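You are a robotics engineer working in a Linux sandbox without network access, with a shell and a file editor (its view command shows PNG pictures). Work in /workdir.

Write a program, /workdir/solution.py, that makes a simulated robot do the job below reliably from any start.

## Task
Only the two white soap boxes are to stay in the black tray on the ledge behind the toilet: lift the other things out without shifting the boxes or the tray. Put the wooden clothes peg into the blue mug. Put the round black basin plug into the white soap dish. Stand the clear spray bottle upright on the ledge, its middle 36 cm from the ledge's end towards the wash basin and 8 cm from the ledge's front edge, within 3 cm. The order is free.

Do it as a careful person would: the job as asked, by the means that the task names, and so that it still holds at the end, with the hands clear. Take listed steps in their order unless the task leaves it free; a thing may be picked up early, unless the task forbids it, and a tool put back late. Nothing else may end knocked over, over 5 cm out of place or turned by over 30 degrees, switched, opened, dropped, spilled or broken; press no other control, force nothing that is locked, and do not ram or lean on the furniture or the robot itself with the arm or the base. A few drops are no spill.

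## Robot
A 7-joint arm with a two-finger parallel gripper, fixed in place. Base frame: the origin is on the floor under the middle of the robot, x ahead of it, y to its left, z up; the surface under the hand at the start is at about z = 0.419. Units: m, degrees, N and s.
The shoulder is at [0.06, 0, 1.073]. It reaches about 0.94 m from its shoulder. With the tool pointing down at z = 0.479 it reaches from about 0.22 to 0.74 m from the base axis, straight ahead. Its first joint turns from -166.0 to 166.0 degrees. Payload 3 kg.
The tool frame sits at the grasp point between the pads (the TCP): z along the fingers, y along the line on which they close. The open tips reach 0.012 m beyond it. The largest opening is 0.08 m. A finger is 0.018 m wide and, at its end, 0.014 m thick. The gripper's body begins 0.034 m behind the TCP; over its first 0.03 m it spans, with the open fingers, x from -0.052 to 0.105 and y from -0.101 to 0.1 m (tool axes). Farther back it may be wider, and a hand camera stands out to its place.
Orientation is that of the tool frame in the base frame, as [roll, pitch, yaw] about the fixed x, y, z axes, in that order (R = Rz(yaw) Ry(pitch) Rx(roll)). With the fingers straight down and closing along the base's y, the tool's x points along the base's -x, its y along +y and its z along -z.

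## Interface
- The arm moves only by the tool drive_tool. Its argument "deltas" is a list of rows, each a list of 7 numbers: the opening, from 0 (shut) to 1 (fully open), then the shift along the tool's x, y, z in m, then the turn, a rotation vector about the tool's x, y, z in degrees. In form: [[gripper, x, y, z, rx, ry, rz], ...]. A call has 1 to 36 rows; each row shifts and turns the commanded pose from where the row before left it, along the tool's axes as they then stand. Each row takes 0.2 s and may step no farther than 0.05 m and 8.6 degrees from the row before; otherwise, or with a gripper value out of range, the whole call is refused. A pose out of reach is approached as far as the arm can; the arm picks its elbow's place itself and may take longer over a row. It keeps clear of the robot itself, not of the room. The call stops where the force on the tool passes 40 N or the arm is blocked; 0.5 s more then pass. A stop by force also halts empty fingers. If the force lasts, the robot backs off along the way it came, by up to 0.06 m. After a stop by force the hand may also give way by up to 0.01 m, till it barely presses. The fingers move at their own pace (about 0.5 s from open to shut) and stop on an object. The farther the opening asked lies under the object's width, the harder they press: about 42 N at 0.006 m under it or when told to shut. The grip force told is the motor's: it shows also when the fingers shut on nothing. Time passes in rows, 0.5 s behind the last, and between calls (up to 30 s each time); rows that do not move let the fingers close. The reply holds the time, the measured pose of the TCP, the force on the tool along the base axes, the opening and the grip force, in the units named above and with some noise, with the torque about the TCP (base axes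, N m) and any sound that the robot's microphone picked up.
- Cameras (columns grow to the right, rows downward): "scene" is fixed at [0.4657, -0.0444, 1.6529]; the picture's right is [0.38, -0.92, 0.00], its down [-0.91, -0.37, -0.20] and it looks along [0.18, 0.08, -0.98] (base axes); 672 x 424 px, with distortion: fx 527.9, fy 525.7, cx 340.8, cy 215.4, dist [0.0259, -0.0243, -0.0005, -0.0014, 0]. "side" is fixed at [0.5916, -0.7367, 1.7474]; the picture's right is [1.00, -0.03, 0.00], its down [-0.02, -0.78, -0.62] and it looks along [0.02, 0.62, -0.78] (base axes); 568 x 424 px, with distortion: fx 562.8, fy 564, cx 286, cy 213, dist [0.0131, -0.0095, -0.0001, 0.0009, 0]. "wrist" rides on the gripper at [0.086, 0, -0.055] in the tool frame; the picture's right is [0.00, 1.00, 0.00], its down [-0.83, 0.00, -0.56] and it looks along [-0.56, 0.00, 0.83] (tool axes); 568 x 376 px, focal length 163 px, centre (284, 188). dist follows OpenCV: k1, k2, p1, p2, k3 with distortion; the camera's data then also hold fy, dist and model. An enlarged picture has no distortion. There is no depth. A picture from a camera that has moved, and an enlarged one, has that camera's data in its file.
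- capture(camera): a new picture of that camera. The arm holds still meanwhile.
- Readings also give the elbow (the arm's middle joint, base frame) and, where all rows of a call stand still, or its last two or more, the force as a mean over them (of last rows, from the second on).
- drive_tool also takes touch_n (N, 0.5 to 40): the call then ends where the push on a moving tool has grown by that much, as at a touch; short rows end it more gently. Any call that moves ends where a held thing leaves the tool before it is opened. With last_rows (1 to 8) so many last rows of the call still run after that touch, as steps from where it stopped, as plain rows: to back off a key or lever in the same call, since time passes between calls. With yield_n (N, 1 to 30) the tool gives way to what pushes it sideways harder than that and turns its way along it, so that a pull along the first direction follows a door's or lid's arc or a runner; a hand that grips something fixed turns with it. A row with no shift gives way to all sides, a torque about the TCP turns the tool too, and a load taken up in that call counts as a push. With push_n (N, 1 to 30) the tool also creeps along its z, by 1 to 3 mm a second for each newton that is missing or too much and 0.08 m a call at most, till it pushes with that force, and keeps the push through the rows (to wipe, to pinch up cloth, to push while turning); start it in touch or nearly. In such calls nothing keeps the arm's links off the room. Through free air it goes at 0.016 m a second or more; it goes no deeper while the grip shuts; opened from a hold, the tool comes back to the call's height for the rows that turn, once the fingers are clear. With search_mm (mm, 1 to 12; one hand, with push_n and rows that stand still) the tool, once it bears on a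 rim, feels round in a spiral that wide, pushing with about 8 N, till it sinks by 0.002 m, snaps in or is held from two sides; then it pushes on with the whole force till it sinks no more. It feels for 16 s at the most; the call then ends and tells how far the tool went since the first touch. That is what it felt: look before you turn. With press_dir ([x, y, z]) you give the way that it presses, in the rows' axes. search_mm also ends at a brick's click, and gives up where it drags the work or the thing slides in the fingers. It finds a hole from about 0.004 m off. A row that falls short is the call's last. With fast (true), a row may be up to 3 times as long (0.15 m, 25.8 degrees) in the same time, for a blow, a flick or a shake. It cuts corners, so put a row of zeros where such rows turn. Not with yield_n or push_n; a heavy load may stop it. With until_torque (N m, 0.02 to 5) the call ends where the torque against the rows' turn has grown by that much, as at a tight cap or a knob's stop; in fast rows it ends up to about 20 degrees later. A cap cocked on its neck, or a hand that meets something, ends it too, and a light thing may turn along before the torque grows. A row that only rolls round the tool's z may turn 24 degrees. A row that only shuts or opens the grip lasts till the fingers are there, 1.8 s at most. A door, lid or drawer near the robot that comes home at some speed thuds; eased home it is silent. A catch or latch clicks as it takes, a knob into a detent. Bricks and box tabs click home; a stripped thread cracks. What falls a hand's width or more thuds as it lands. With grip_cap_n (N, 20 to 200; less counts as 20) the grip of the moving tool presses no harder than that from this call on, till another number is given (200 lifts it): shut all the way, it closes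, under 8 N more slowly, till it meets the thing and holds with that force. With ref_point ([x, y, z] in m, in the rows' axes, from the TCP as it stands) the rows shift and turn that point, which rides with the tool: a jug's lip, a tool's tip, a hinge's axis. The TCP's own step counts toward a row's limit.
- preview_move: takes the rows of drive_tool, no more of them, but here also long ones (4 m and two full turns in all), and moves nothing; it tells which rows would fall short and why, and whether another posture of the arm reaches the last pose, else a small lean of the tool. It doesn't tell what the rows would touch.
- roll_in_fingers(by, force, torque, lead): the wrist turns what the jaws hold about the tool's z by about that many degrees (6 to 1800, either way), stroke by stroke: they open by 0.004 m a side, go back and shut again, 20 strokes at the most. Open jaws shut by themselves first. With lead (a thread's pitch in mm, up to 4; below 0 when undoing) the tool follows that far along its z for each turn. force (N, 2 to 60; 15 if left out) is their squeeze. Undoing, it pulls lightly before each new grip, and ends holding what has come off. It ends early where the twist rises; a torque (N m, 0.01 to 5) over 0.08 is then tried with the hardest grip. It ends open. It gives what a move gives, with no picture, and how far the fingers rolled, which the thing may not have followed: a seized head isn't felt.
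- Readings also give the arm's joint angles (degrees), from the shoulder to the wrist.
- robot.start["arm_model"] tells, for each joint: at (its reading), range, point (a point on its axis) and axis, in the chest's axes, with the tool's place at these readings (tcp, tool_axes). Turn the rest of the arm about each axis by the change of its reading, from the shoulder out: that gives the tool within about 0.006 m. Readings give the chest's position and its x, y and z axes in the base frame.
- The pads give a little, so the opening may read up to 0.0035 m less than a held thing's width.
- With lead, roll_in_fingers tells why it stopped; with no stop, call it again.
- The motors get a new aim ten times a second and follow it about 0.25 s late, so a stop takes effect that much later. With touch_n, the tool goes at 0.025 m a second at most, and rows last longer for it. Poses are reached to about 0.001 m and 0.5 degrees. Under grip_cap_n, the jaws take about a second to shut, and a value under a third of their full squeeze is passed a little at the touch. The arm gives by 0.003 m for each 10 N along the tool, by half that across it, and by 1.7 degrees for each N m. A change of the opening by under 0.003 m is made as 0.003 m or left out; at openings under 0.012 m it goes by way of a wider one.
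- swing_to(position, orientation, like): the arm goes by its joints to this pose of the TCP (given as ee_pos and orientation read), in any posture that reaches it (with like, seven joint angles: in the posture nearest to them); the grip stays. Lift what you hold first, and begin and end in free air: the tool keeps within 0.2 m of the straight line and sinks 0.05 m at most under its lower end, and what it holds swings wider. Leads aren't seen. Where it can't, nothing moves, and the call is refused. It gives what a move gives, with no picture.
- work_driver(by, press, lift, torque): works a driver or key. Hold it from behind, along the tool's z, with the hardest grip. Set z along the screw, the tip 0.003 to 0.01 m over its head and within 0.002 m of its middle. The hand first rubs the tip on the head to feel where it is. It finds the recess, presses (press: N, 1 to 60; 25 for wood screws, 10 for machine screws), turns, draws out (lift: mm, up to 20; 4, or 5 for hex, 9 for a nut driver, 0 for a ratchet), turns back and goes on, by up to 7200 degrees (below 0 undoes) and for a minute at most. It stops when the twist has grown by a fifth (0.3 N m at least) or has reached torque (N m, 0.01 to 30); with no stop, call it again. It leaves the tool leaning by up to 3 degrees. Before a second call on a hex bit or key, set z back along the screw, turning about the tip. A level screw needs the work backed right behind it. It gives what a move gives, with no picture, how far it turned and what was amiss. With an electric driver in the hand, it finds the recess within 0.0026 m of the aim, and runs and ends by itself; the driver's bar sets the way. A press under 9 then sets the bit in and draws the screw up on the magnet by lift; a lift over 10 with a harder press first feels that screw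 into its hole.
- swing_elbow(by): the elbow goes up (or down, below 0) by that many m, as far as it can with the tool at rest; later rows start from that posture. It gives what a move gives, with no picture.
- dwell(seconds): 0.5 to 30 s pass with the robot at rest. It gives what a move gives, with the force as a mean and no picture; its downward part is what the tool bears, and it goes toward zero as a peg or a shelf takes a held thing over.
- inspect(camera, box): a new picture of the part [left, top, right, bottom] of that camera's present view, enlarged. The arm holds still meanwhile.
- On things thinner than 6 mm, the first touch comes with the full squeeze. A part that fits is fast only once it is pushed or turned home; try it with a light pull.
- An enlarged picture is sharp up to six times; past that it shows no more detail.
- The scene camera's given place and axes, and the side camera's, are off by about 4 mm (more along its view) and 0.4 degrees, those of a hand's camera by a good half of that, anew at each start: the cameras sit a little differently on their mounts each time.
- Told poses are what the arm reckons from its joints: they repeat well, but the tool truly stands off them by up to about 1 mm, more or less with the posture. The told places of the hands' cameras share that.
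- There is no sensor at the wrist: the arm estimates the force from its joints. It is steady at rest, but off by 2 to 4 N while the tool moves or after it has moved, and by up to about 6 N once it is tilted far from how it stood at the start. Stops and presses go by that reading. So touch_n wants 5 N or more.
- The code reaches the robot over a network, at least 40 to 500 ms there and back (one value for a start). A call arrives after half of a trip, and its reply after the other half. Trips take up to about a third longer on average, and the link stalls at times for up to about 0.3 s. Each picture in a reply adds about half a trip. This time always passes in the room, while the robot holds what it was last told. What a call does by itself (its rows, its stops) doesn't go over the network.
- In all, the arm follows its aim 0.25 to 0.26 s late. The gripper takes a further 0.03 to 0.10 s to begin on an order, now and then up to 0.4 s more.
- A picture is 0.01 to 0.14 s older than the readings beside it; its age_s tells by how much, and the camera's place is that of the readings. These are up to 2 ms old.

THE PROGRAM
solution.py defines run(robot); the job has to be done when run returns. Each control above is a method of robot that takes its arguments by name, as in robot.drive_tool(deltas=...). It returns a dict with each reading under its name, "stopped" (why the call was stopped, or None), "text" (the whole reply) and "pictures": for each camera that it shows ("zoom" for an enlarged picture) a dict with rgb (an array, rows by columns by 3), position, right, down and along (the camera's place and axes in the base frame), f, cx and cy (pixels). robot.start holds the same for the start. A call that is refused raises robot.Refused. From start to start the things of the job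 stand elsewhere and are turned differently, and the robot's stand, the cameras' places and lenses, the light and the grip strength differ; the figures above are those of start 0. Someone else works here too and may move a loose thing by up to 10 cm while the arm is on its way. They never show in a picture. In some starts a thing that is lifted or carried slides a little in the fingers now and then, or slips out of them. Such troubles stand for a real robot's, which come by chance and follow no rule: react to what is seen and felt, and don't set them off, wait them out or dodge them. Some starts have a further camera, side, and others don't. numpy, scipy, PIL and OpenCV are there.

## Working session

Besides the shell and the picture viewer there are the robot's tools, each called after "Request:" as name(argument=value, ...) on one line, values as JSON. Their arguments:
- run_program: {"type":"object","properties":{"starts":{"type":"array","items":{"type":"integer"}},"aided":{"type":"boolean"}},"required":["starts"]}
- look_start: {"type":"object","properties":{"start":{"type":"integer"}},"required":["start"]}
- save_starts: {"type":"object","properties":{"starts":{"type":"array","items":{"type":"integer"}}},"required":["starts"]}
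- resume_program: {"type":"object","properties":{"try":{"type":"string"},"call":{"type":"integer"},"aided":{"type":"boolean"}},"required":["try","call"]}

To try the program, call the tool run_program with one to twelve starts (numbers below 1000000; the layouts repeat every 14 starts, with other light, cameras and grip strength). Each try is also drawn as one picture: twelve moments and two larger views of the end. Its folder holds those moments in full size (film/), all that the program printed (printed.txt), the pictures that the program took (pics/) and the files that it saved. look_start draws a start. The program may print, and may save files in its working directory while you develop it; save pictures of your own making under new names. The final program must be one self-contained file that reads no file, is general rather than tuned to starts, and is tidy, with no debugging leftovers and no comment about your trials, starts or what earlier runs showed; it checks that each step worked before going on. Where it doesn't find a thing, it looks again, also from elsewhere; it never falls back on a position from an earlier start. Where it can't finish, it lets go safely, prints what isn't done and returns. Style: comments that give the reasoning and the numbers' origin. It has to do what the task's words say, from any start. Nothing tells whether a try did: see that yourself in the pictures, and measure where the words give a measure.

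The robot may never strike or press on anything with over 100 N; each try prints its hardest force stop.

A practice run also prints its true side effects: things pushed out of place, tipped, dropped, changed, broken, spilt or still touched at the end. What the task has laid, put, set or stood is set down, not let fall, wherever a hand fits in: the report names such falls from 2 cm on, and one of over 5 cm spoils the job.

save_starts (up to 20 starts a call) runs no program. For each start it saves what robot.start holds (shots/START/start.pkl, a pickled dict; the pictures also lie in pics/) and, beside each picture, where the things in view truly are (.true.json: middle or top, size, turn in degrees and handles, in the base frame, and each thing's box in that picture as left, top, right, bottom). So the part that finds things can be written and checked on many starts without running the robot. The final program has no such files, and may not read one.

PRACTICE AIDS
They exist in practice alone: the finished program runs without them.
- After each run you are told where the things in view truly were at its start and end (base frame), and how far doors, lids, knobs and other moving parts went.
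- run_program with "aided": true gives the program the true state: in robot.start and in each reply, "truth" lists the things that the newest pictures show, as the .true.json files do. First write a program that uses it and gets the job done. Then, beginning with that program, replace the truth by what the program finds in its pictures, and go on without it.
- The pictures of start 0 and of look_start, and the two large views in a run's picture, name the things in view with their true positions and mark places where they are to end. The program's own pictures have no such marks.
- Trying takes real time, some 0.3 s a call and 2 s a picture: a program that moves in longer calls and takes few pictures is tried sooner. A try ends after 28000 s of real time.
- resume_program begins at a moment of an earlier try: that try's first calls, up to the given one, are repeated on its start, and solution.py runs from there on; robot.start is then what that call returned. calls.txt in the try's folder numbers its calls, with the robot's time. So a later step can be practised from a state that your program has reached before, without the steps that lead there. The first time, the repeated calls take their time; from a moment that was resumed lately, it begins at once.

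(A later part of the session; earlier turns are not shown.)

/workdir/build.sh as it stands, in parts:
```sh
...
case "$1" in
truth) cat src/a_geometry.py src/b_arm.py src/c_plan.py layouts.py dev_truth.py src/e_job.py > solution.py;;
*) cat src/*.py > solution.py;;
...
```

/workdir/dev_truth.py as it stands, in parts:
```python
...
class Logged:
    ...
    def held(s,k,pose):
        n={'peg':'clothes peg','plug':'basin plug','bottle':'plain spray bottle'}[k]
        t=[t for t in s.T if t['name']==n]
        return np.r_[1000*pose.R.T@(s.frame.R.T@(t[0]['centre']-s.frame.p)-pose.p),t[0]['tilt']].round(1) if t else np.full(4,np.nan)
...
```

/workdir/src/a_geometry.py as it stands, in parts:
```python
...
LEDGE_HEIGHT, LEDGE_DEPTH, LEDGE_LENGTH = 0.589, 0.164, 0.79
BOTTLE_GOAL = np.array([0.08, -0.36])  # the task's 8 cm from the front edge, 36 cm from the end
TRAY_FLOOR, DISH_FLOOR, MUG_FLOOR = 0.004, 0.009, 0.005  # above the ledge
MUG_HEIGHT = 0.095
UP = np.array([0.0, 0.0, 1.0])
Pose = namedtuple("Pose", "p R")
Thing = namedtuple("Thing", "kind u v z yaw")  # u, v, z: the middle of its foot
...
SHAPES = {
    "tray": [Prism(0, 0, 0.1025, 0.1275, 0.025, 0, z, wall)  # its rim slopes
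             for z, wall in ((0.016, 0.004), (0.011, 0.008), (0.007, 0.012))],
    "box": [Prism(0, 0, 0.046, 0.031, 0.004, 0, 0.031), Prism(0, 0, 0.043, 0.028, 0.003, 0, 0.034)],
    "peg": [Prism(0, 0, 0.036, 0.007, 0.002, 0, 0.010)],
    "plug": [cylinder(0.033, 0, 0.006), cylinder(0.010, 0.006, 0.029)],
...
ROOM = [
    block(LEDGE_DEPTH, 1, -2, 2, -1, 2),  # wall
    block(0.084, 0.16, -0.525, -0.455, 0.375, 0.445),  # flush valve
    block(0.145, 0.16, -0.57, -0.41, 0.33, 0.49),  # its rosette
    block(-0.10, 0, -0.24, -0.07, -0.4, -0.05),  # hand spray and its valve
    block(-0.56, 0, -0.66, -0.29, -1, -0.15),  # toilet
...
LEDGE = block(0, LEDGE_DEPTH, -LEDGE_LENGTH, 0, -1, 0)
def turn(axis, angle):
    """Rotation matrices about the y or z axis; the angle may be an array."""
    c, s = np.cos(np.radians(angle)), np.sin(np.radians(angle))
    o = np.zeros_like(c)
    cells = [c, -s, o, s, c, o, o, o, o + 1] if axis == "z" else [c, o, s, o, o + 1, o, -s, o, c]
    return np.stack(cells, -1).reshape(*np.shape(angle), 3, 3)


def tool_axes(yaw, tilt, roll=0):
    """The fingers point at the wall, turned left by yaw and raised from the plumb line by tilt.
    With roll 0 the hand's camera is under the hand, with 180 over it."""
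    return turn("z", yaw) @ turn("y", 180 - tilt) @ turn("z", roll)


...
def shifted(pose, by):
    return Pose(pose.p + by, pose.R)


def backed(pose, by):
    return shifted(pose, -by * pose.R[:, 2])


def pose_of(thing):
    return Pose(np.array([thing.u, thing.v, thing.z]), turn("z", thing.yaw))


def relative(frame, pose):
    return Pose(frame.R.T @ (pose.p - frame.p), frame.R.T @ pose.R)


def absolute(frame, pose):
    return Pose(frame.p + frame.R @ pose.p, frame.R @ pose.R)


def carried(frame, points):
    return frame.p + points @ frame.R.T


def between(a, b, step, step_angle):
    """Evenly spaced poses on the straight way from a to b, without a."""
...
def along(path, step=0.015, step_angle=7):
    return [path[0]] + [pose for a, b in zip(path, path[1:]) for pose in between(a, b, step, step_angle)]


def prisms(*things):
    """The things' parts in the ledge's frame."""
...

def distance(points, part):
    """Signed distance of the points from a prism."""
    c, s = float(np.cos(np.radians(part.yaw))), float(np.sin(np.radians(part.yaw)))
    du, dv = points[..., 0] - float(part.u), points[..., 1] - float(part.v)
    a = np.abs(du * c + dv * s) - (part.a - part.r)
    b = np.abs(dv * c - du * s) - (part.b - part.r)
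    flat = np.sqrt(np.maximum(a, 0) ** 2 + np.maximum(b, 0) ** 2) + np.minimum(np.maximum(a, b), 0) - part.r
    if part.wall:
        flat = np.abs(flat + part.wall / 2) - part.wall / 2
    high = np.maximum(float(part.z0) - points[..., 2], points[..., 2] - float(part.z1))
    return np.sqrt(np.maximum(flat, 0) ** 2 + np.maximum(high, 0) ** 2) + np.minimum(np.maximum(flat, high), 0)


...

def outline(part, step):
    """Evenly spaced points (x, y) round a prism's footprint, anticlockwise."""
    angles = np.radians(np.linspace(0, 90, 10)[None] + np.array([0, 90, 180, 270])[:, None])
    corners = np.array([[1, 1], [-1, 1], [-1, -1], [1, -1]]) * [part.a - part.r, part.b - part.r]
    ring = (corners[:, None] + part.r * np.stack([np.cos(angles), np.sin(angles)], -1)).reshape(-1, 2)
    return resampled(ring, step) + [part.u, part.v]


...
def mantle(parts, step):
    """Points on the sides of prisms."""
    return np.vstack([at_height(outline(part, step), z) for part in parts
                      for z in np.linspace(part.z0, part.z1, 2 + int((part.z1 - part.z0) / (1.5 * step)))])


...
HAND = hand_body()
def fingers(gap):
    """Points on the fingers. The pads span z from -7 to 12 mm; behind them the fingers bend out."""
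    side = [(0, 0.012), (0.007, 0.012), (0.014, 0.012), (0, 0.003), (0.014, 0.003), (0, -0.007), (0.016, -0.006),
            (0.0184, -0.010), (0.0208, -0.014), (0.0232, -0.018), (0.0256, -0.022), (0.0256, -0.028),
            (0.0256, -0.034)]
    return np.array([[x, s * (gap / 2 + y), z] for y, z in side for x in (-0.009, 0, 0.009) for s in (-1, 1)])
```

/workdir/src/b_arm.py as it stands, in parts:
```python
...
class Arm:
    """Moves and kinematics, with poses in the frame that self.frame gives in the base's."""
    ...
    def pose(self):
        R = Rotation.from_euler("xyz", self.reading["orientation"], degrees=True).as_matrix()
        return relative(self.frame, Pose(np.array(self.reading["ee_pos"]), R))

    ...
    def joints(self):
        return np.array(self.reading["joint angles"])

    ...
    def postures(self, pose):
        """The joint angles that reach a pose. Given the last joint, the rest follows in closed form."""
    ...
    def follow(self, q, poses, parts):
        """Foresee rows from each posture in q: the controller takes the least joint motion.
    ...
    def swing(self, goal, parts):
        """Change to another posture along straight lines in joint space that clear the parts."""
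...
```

```bash
cd /workdir; for s in 2 1; do echo == $s; sed -n '/bottle room/,$p' runs/011_start$s/log.txt | cut -c1-150 | head -24; done
```

```text
== 2
bottle room 8.6 (0,80,180) (-10,80,180) [  74.   70.  -41.  101. -124.   41.   11.]
width 0.0429 39.6 118.5
   slide at leg 2 tcp [ 0.12  -0.049  0.111] [-16.9  -0.2   1.7   0. ] 0.0432 121.5
  [133 drive_tool t=143.1] box2 [ 0.042 -0.202  0.004  0.   ] -> [ 0.04  -0.204  0.004 -1.   ] tcp [ 0.104 -0.165  0.143]
  [134 drive_tool t=143.9] box2 [ 0.04  -0.204  0.004 -1.   ] -> [ 0.037 -0.207  0.004 -1.   ] tcp [ 0.103 -0.17   0.142]
  [135 drive_tool t=144.8] box2 [ 0.037 -0.207  0.004 -1.   ] -> [ 0.035 -0.208  0.004 -1.   ] tcp [ 0.103 -0.176  0.143]
  [139 drive_tool t=148.1] box2 [ 0.035 -0.208  0.004 -1.   ] -> [ 0.032 -0.209  0.004 -1.   ] tcp [ 0.099 -0.2    0.142]
  [142 drive_tool t=150.5] box2 [ 0.032 -0.209  0.004 -1.   ] -> [ 0.029 -0.21   0.004 -2.   ] tcp [ 0.097 -0.217  0.143]
held [-17.   -0.3   1.6   0. ] 0.0432 [-1.5, 2.6, -1.5]
  [169 drive_tool] stopped: stopped in row 8: the force on the tool changed by as much as was aske
down stopped in row 8: the force on the tool changed by as much as was asked; the commanded pose now lies on the row's line, as far along as the tool 
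== 1
bottle room 8.6 (5,80,180) (-10,80,180) [  95.   67.  -22.   86. -138.   46.   -3.]
width 0.0443 23.3 152.3
held [ 0.5  0.7 -0.3  0. ] 0.0439 [1.2, 0.3, -1.3]
down None [-0.0003 -0.0004 -0.0001] [1.1, 1.2, 0.9]
```

```bash
cd /workdir
cat > src/c_plan.py <<'E'


# ------------------------------------------------------------------------------------------------
# Choosing grasps, releases and the ways between them
# ------------------------------------------------------------------------------------------------

# Width at the grasp, and the openings to come with and to let go with. They are kept small where
# the fingers have to pass between the soap boxes or come out of the mug.
Jaws = namedtuple("Jaws", "width open loose")
JAWS = {"peg": Jaws(0.014, 0.023, 0.020), "plug": Jaws(0.018, 0.032, 0.028),
        "bottle": Jaws(0.048, 0.076, 0.070)}

AMPLE = 0.010  # clearance past which more is no better: several times the error of sight and arm
LEAST = 0.002  # clearance under which nothing is tried
PLAY = 5  # degrees that a foreseen posture has to keep from the joints' limits

Option = namedtuple("Option", "score room pose way_out")  # way_out: from the pose to free air
Plan = namedtuple("Plan", "room posture approach carry retreat")


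def obstacles(things, without=()):
    return ROOM + prisms(*(thing for name, thing in things.items() if name not in without))


def inside(point, thing):
    """How far a point lies within the thing's footprint; below 0 if it lies outside."""
    return -distance(np.r_[point[:2], 0], prisms(thing)[0]._replace(wall=0, z0=-1, z1=1))


def ground(point, things):
    """Height of what a thing comes to rest on at that point."""
    floors = {"tray": TRAY_FLOOR, "dish": DISH_FLOOR, "box": TRAY_FLOOR + BOX_HEIGHT}
    return max([floors.get(thing.kind, 0) for thing in things.values() if inside(point, thing) > 0], default=0)


def grasps(thing):
    """Poses of the tool that hold the thing, each with a cost that weighs against clearance. The
    fingers always close level, so that the grip doesn't tip it."""
    foot = pose_of(thing).p
    if thing.kind == "peg":
        # By one end, so that it can hang into the mug; rather the jaws' end, which doesn't give,
        # and with the camera over it. The pads' lowest corner is set x from the peg's middle and z
        # over the floor. The closing fingers straighten a peg that lies a little askew in them.
        for end, x, z, skew, tilt, roll in product((0, 180), (0.02, 0.025, 0.028, 0.031), (0.0015, 0.0035),
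                                                   (0, -8, 8), range(0, 60, 5), (0, 180)):
            corner = foot + turn("z", thing.yaw + end) @ [-x, 0, z]
            yaw = thing.yaw + end + skew
            cost = (0.002 * bool(end) + 0.4 * abs(x - 0.025) + 0.6 * (z - 0.0015) + 2e-4 * abs(skew)
                    + 3e-5 * abs(tilt - 45) + 0.003 * (not roll))
            yield Pose(corner - tool_axes(yaw, tilt) @ [0.009, 0, 0.012], tool_axes(yaw, tilt, roll)), cost
    elif thing.kind == "plug":
        # By its knob, with the fingertips just clear of the disc.
        for yaw, tilt in product(range(-90, 91, 5), range(5, 45, 5)):
            yield backed(Pose(foot + 0.027 * UP, tool_axes(yaw, tilt)), 0.001), 2e-5 * abs(yaw) + 5e-5 * abs(tilt - 20)
    else:
        # By its body, and low, so that it can slide some way before the pads come to its shoulder
        # and trigger. The camera is over the hand, next to the head. The pads' middle is 2.5 mm
        # beyond the TCP.
        for z, yaw, tilt in product((0.085, 0.09, 0.1), range(-45, 46, 5), range(70, 95, 5)):
            yield backed(Pose(foot + z * UP, tool_axes(yaw, tilt, 180)), 0.0025), 2e-5 * abs(yaw) + 0.3 * (z - 0.085)


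def hanging_in(mug, held):
    """Poses of the tool that hang the peg into the mug, with costs. The peg is as long as the mug is
    wide, so it has to go in end first, and the lower that end gets, the better."""
    ends = carried(held, np.array([[-0.036, 0, 0.005], [0.036, 0, 0.005]]))
    for yaw, tilt, roll in product(range(-60, 61, 10), range(15, 75, 5), (0, 180)):
        R = tool_axes(yaw, tilt, roll)
        low_end = min(ends @ R.T, key=lambda end: end[2])
        for over_rim in (-0.006, 0, 0.007, 0.014) if low_end[2] < -0.045 else ():
            p = [mug.u, mug.v, MUG_HEIGHT + over_rim] - 0.35 * low_end * [1, 1, 0]
            yield Pose(p, R), 0.3 * (p[2] + low_end[2] - 0.03) + 2e-5 * abs(yaw)


def standing_on(feet, held, yaws):
    """Poses of the tool that stand the held thing on one of the feet, each given with a cost."""
    upright = held.R.T  # the tool's axes when the thing stands at yaw 0
    heading = np.degrees(np.arctan2(upright[0, 1], upright[1, 1]))
    for (foot, cost), yaw in product(feet, yaws):
        R = turn("z", yaw + heading + (180 if (turn("z", heading) @ upright)[0, 2] < 0 else 0)) @ upright
        yield Pose(foot - R @ held.p, R), cost + 2e-5 * abs(yaw)


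class Planner:
    """Plans how to move one thing among the others as they were last seen: to its goal, or with
    park to any free place nearby, to be taken up afresh."""

    def __init__(self, arm, things, name, park=False):
        self.arm, self.things, self.name, self.park = arm, things, name, park
        self.jaws = JAWS[name]
        self.others = obstacles(things, [name])
        self.body = mantle(SHAPES[name], 0.007)

    def releases(self, start, held):
        """Poses of the tool that put the thing down, with costs. held is its pose in the tool's frame."""
        if self.park:
            here = absolute(start, held).p
            spots = [here[:2], *product((0.05, 0.08, 0.12), here[1] + np.arange(-0.24, 0.1, 0.03))]
            feet = [(np.r_[spot, ground(spot, self.things)], 0.05 * np.linalg.norm(spot - here[:2])) for spot in spots]
            safe = [(foot, cost) for foot, cost in feet
                    if foot[0] > 0.03 and -LEDGE_LENGTH + 0.05 < foot[1] < -0.04 and foot[2] <= TRAY_FLOOR]
            return standing_on(safe, held, range(-45, 46, 15))
        if self.name == "peg":
            return hanging_in(self.things["mug"], held)
        if self.name == "plug":  # the dish's floor is 35 mm longer than the plug is wide
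            feet = [(carried(pose_of(self.things["dish"]), np.array([x, 0, DISH_FLOOR])), 0.3 * abs(x))
                    for x in (0, -0.008, 0.008)]
        else:  # up to half of the 3 cm allowed may be used to keep off a neighbour
            feet = [(np.r_[BOTTLE_GOAL + off, 0], 0.4 * np.hypot(*off)) for off in product((0, -0.01, 0.01), repeat=2)]
        return standing_on(feet, held, range(-90, 91, 5))

    def room(self, poses, gap, own=()):
        """Clearance of the hand. The fingertips may come down to the ledge and up to the thing."""
        return np.minimum(clearance(poses, HAND, self.others + [LEDGE, *own]),
                          clearance(poses, fingers(gap), self.others))

    def ranked(self, candidates, gap, own=(), load=None):
        """The best candidates that the arm reaches, best first, each with its best way out."""
        candidates = list(candidates)
        if not candidates:
            return []
        poses, costs = zip(*candidates)
        room = self.room(poses, gap, own)
        if load is not None:
            room = np.minimum(room, clearance(poses, load, self.others))
        options, reach = [], {}
        for i in np.argsort(costs - np.minimum(room, AMPLE)):
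            if room[i] < LEAST:
                continue
            # Poses that are turned alike are reached alike, and the best of them stands for all.
            axes = tuple(poses[i].R.round(2).flat)
            if axes in reach:
                continue
            reach[axes] = self.arm.play(self.arm.postures(poses[i])).max(initial=0)
            # The way up is also that of the thing; the empty hand may instead leave backwards.
            up, back = 0.05 * UP, -0.055 * poses[i].R[:, 2]
            rising, leaving = (self.room([shifted(poses[i], share * way) for share in (0.1, 0.25, 0.5, 1)], gap).min()
                               for way in (up, back))
            way_out = back if self.name == "bottle" or leaving > rising else up
            least = min(room[i], rising, leaving if way_out is back else np.inf)
            if reach[axes] > PLAY and least >= LEAST:
                options.append(Option(min(least, AMPLE) - costs[i] - 2e-4 * max(0, 18 - reach[axes]), least, poses[i], way_out))
            if len(options) == 20:
                break
        return sorted(options, key=lambda option: -option.score)

    def stand_off(self, option, own):
        """The poses from an option out to where the arm has room to swing."""
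        near = shifted(option.pose, option.way_out)
        best = None
        for back, up in sorted(product((0.03, 0.06, 0.09, 0.12), (0, 0.03, 0.06, 0.1)), key=sum):
            far = shifted(near, [-back, 0, up])
            room = self.room(between(near, far, 0.015, 7), self.jaws.open, own)
            rank = (min(room.min(), option.room), min(room[-1], 0.055))
            if best is None or rank > best[0]:
                best = rank, far
        return [option.pose, near, best[1]]

    def lifted(self, path, load, aside):
        """The path at the least heights at which hand and load pass over all that is within aside."""
        solids = [part if part.z1 < 0.02 else part._replace(wall=0) for part in self.others if part.z0 < 0.25]
        solids.append(LEDGE._replace(z1=TRAY_FLOOR))

        def rise(points, margin):
            cloud = clouds(path, points)
            lowest = [np.where(flat_distance(cloud, part) < aside, cloud[..., 2] - part.z1, 1).min(1) for part in solids]
            return margin - np.min(lowest, 0)

        margin = 0.008
        if self.name == "peg":  # it may swing down in the fingers till it hangs 7 cm under them
            margin = np.maximum(0.015, [0.075 + (load @ pose.R[2]).min() for pose in path])
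        z = [pose.p[2] for pose in path] + np.maximum(rise(load, margin), rise(np.vstack([HAND[::2], fingers(self.jaws.width)]), AMPLE))
        z = np.max([z, np.r_[z[1:], 0], np.r_[0, z[:-1]]], 0)  # up a step early, down a step late
        z = np.minimum(np.maximum.accumulate(z), np.maximum.accumulate(z[::-1])[::-1])  # and only once
        return [Pose(np.r_[pose.p[:2], height], pose.R) for pose, height in zip(path, z)]

    def carries(self, start, release, held, aside):
        """Ways from start to a release: low and far from the ledge's edge, so that a thing that
        slips out doesn't fall far."""
        load = carried(held, self.body)
        # A half turn of the hand may go either way round.
        rotation = Rotation.from_matrix(start.R.T @ release.R).as_rotvec()
        middles = [start.R @ Rotation.from_rotvec(rotation / 2).as_matrix()]
        if np.linalg.norm(rotation) > 2:
            z = start.R[:, 2] + release.R[:, 2]
            z /= np.linalg.norm(z)
            y = np.cross(z, np.cross(UP, z))
            y /= np.linalg.norm(y)
            middles = [np.c_[np.cross(side * y, z), side * y, z] for side in (1, -1)]
        for middle in middles:
            best, least_cost = None, np.inf
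            for u in (start.p[0], release.p[0], 0.09, 0.06, 0.03, -0.01):
                b, c = (shifted(pose, [u - pose.p[0], 0, 0]) for pose in (start, release))
                path = self.lifted(along([start, b, Pose((b.p + c.p) / 2, middle), c, release], 0.015, 10), load, aside)
                middle_of_load = clouds(path, load.mean(0)[None])[:, 0]
                cost = (middle_of_load[:, 2] + 2 * np.maximum(0, 0.06 - middle_of_load[:, 0])).mean() + 2e-4 * len(path)
                if cost < least_cost and middle_of_load[:, 2].max() < 0.26:
                    best, least_cost = path, cost
            if best:
                yield best + [release]

    def deliveries(self, start, held, room):
        """Ways to put the held thing down and leave it, best first: (option, carry, retreat)."""
        for option in self.ranked(self.releases(start, held), self.jaws.loose, load=carried(held, self.body))[:8]:
            own = [] if self.name == "peg" else prisms(standing(self.name, absolute(option.pose, held)))
            retreat = self.stand_off(option, own)[1:]
            for carry in self.carries(start, option.pose, held, 0.8 * min(room, option.room, AMPLE)):
                yield option, carry, retreat

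    def delivery(self, held):
        """The best delivery from where the arm now is, or None."""
        start = self.arm.pose
        for option, carry, retreat in self.deliveries(start, held, max(LEAST, self.room([start], self.jaws.width)[0])):
            if self.arm.follow(self.arm.joints[None], along([start] + carry + retreat), self.others)[1][0] > 0:
                return Plan(option.room, None, [], carry, retreat)
        return None

    def plan(self):
        """The best way through the whole move that one posture of the arm can follow, or None."""
        thing = self.things[self.name]
        own = prisms(thing)
        best, best_score, tilts = None, -np.inf, []
        for grasp in self.ranked(grasps(thing), self.jaws.open, own):
            tilt = round(grasp.pose.R[2, 2], 2), round(grasp.pose.R[2, 0], 2)
            if grasp.score <= best_score or tilts.count(tilt) == 2:
                continue
            tilts.append(tilt)
            approach = self.stand_off(grasp, own)[::-1]
            first = self.arm.postures(approach[0])
            at_grasp, play = self.arm.follow(first, along(approach), self.others)
            first, at_grasp, play = (x[play > PLAY] for x in (first, at_grasp, play))
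            if not len(first):
                continue
            for release, carry, retreat in self.deliveries(grasp.pose, relative(grasp.pose, pose_of(thing)), grasp.room):
                if min(grasp.score, release.score) <= best_score:
                    break
                least = np.minimum(play, self.arm.follow(at_grasp, along([grasp.pose] + carry + retreat), self.others)[1])
                # Of the postures with play enough, the one nearest to the present posture.
                i = np.argmax(np.minimum(least, 18) - 0.02 * np.abs(first - self.arm.joints).max(1))
                score = min(grasp.score, release.score) - 2e-4 * max(0, 12 - least[i])
                if least[i] > PLAY and score > best_score:
                    best_score = score + 5e-4  # searching on for less than that isn't worth while
                    best = Plan(min(grasp.room, release.room), first[i], approach, carry, retreat)
        return best


def standing(kind, pose):
    """A thing at a pose, taken as upright."""
    return Thing(kind, *pose.p, np.degrees(np.arctan2(pose.R[1, 0], pose.R[0, 0])))
E
python - <<'E'
s=open('src/a_geometry.py').read()
old=s[s.index("def distance(points, part):"):s.index("def outline(part, step):")]
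new='''def flat_distance(points, part):
    """Signed distance of the points from a prism, seen from above."""
    c, s = float(np.cos(np.radians(part.yaw))), float(np.sin(np.radians(part.yaw)))
    du, dv = points[..., 0] - float(part.u), points[..., 1] - float(part.v)
    a = np.abs(du * c + dv * s) - (part.a - part.r)
    b = np.abs(dv * c - du * s) - (part.b - part.r)
    flat = np.sqrt(np.maximum(a, 0) ** 2 + np.maximum(b, 0) ** 2) + np.minimum(np.maximum(a, b), 0) - part.r
    return np.abs(flat + part.wall / 2) - part.wall / 2 if part.wall else flat


def distance(points, part):
    flat = flat_distance(points, part)
    high = np.maximum(float(part.z0) - points[..., 2], points[..., 2] - float(part.z1))
    return np.sqrt(np.maximum(flat, 0) ** 2 + np.maximum(high, 0) ** 2) + np.minimum(np.maximum(flat, high), 0)


def clouds(poses, points):
    """The points carried to each of the poses."""
    p = np.array([pose.p for pose in poses], np.float32)
    R = np.array([pose.R for pose in poses], np.float32)
    return p[:, None] + points.astype(np.float32) @ R.transpose(0, 2, 1)


def clearance(poses, points, parts):
    """For each pose of the tool, the least distance of its points from the parts."""
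    cloud = clouds(poses, points)
    return np.min([distance(cloud, part).min(1) for part in parts], 0)


'''
s=s.replace(old,new).replace("MUG_HEIGHT = 0.095","MUG_HEIGHT, BOX_HEIGHT = 0.095, 0.034")
open('src/a_geometry.py','w').write(s)
s=open('src/c_plan.py').read()
s=s.replace('''    return -distance(np.r_[point[:2], 0], prisms(thing)[0]._replace(wall=0, z0=-1, z1=1))''','''    return -flat_distance(np.asarray(point), prisms(thing)[0]._replace(wall=0))''')
open('src/c_plan.py','w').write(s)
E
cat > t_plan.py <<'E'
import sys,time,types,warnings
warnings.simplefilter('ignore')
exec(''.join(open(f).read() for f in ['src/a_geometry.py','src/b_arm.py','src/c_plan.py','layouts.py']))
np.set_printoptions(precision=3,suppress=True,linewidth=200)
def eul(p):
    a=Rotation.from_matrix(p.R).as_euler('ZYZ',degrees=True); return '(%.0f,%.0f,%.0f)'%(a[0],180-a[1],a[2])
def show(tag,arm,th,name,park=False):
    t=time.time(); P=Planner(arm,th,name,park); pl=P.plan()
    if pl is None: print('  ',tag,'NONE %.1fs'%(time.time()-t)); return
    play=arm.follow(pl.posture[None],along(pl.approach+pl.carry+pl.retreat),P.others)[1][0]
    c=np.array([p.p for p in pl.carry[:-1]])
    print('  ',tag,'room %.1f/%.1f play %.0f'%(pl.room*1000,1000*P.room(along(pl.carry[:-1]),P.jaws.width).min(),play),'g',eul(pl.approach[-1]),pl.approach[-1].p[[0,2]],'lane %.3f'%c[len(c)//2,0],'z',c[[0,len(c)//2,-1],2],'n',len(c),'rel',eul(pl.carry[-1]),pl.carry[-1].p,'%.1fs'%(time.time()-t))
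    return pl
for s in map(int,sys.argv[1:]):
    st,fr,th=load(s); arm=Arm(types.SimpleNamespace(start=st)); arm.frame=fr
    print(s)
    show('peg',arm,th,'peg')
    show('peg moved',arm,th|{'peg':Thing('peg',.0096,-.115,.004,-8.)},'peg'); del th['peg']
    show('plug',arm,th,'plug'); th['plug']=Thing('plug',th['dish'].u,th['dish'].v,.009,0.)
    show('bottle',arm,th,'bottle')
E
python t_plan.py 0 3 6 7 12
```

```text
0
   peg room 6.4/4.6 play 16 g (0,55,180) [-0.001  0.02 ] lane 0.090 z [0.085 0.108 0.18 ] n 39 rel (-20,15,0) [ 0.081 -0.551  0.089] 1.6s
   peg moved room 3.8/10.6 play 19 g (0,55,180) [-0.023  0.02 ] lane 0.080 z [0.079 0.108 0.18 ] n 39 rel (-20,15,0) [ 0.08  -0.554  0.089] 1.4s
   plug room 7.2/7.7 play 27 g (20,20,0) [0.112 0.032] lane 0.060 z [0.043 0.074 0.06 ] n 28 rel (-30,20,0) [ 0.067 -0.449  0.037] 0.6s
   bottle room 8.6/16.0 play 15 g (-25,80,180) [0.12  0.089] lane 0.120 z [0.1   0.109 0.097] n 27 rel (-15,80,180) [ 0.078 -0.359  0.085] 1.0s
3
   peg room 4.0/22.2 play 15 g (0,45,180) [0.005 0.02 ] lane 0.075 z [0.085 0.112 0.174] n 39 rel (-20,40,0) [ 0.075 -0.592  0.102] 1.4s
   peg moved room 4.4/4.5 play 17 g (0,45,180) [-0.023  0.02 ] lane 0.090 z [0.079 0.108 0.18 ] n 45 rel (-20,40,0) [ 0.074 -0.595  0.102] 1.3s
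   plug room 7.2/7.7 play 10 g (20,20,0) [0.112 0.032] lane 0.060 z [0.043 0.06  0.06 ] n 30 rel (-25,20,-0) [ 0.056 -0.494  0.037] 0.6s
   bottle room 8.0/19.0 play 12 g (0,80,180) [0.12  0.089] lane 0.120 z [0.1   0.109 0.097] n 27 rel (-15,80,180) [ 0.078 -0.359  0.085] 1.0s
6
   peg room 6.7/21.9 play 16 g (0,55,180) [-0.002  0.02 ] lane 0.060 z [0.085 0.111 0.18 ] n 39 rel (-20,15,0) [ 0.053 -0.582  0.089] 1.3s
   peg moved room 3.8/8.1 play 18 g (0,55,180) [-0.023  0.02 ] lane 0.090 z [0.079 0.108 0.18 ] n 44 rel (-10,25,-0) [ 0.048 -0.583  0.095] 1.3s
   plug room 4.1/4.1 play 15 g (10,35,-0) [0.11  0.032] lane 0.089 z [0.04 0.06 0.06] n 28 rel (-40,35,0) [ 0.089 -0.467  0.037] 1.6s
   bottle room 8.6/17.0 play 15 g (-25,80,180) [0.119 0.089] lane 0.119 z [0.1   0.109 0.097] n 27 rel (-15,80,180) [ 0.078 -0.359  0.085] 1.0s
7
   peg room 6.4/10.5 play 13 g (0,55,180) [-0.001  0.02 ] lane 0.060 z [0.085 0.113 0.175] n 40 rel (-30,50,0) [ 0.116 -0.574  0.109] 1.5s
   peg moved room 3.8/7.6 play 16 g (0,55,180) [-0.023  0.02 ] lane 0.060 z [0.079 0.11  0.177] n 43 rel (-30,45,0) [ 0.116 -0.577  0.102] 1.4s
   plug room 7.2/7.6 play 13 g (20,20,0) [0.111 0.032] lane 0.060 z [0.071 0.06  0.06 ] n 30 rel (-10,20,-0) [ 0.046 -0.48   0.037] 0.7s
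   bottle room 8.0/19.0 play 13 g (5,80,180) [0.119 0.089] lane 0.119 z [0.1   0.109 0.097] n 27 rel (-10,80,180) [ 0.078 -0.36   0.085] 0.8s
12
   peg room 3.4/6.8 play 12 g (0,25,180) [0.009 0.022] lane 0.078 z [0.085 0.113 0.171] n 37 rel (-10,45,-0) [ 0.078 -0.548  0.102] 2.9s
   peg moved NONE 0.4s
   plug room 7.2/7.6 play 28 g (20,20,0) [0.111 0.032] lane 0.066 z [0.043 0.074 0.06 ] n 28 rel (-30,20,0) [ 0.066 -0.449  0.037] 0.6s
   bottle room 8.0/19.0 play 6 g (-5,80,180) [0.119 0.089] lane 0.119 z [0.1   0.109 0.097] n 27 rel (0,80,180) [ 0.078 -0.36   0.085] 3.1s
```

```bash
cd /workdir; sed -i 's/0.3 \* abs(x))$/0.2 * abs(x))/; s/for x in (0, -0.008, 0.008)\]/for x in (0, -0.007, 0.007, -0.013, 0.013)]/' src/c_plan.py; cat > t_dbg.py <<'E'
import sys
a=sys.argv[1:]; sys.argv=sys.argv[:1]
exec(open('t_plan.py').read())
rng=np.random.default_rng(1)
for s in map(int,a):
    st,fr,th=load(s); arm=Arm(types.SimpleNamespace(start=st)); arm.frame=fr
    oth=obstacles(th,['peg']); body=mantle(SHAPES['peg'],.004); n=0
    while n<16:
        p=Thing('peg',rng.uniform(0,.05),rng.uniform(-.165,-.105),.004,rng.uniform(-25,25))
        c=clearance([pose_of(p)],body,oth)[0]
        if c<.003 or np.hypot(p.u-.032,p.v+.135)<.012: continue
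        n+=1
        P=Planner(arm,th|{'peg':p},'peg'); pl=P.plan()
        print(s,np.round(p[1:],3),'gap %.0f'%(c*1000),'NONE' if pl is None else 'room %.1f %s'%(pl.room*1000,eul(pl.approach[-1])))
E
python t_dbg.py 0 & python t_dbg.py 12 > /tmp/o12; wait; cat /tmp/o12
```

```text
0 [ 0.016 -0.118  0.004 -9.84 ] gap 9 NONE
0 [ 0.023 -0.157  0.004 -4.844] gap 4 NONE
0 [ 0.01  -0.149  0.004 12.518] gap 6 room 2.5 (5,50,180)
0 [ 0.014 -0.136  0.004 24.037] gap 11 NONE
0 [ 0.026 -0.158  0.004  6.174] gap 3 NONE
0 [ 0.03  -0.149  0.004 16.994] gap 5 NONE
0 [ 0.043 -0.112  0.004 -1.405] gap 4 NONE
0 [ 0.011 -0.127  0.004 15.253] gap 7 room 7.4 (15,35,180)
0 [  0.012  -0.119   0.004 -14.416] gap 8 NONE
0 [ 0.008 -0.142  0.004 -9.163] gap 3 room 7.4 (-9,40,180)
0 [ 0.035 -0.154  0.004 -5.187] gap 7 NONE
0 [  0.017  -0.132   0.004 -15.185] gap 13 room 2.2 (-15,55,180)
0 [ 0.035 -0.157  0.004 -6.188] gap 3 NONE
0 [ 0.021 -0.125  0.004 -2.204] gap 16 NONE
0 [ 0.018 -0.138  0.004 -6.615] gap 13 room 7.5 (-7,50,180)
0 [ 0.016 -0.146  0.004  3.835] gap 11 room 2.8 (-4,55,180)
12 [ 0.016 -0.118  0.004 -9.84 ] gap 8 NONE
12 [ 0.023 -0.157  0.004 -4.844] gap 4 NONE
12 [ 0.01  -0.149  0.004 12.518] gap 8 NONE
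12 [ 0.014 -0.136  0.004 24.037] gap 12 NONE
12 [ 0.026 -0.158  0.004  6.174] gap 3 NONE
12 [ 0.03  -0.149  0.004 16.994] gap 5 NONE
12 [ 0.007 -0.116  0.004  9.164] gap 4 room 5.9 (9,30,180)
12 [ 0.043 -0.112  0.004 -1.405] gap 3 NONE
12 [ 0.011 -0.127  0.004 15.253] gap 8 room 7.8 (15,35,180)
12 [  0.012  -0.119   0.004 -14.416] gap 8 NONE
12 [ 0.008 -0.142  0.004 -9.163] gap 5 room 8.2 (-9,30,180)
12 [ 0.035 -0.154  0.004 -5.187] gap 7 NONE
12 [  0.017  -0.132   0.004 -15.185] gap 14 room 2.4 (-23,0,0)
12 [ 0.035 -0.157  0.004 -6.188] gap 3 NONE
12 [ 0.021 -0.125  0.004 -2.204] gap 18 NONE
12 [ 0.018 -0.138  0.004 -6.615] gap 15 room 4.6 (-7,30,180)
```

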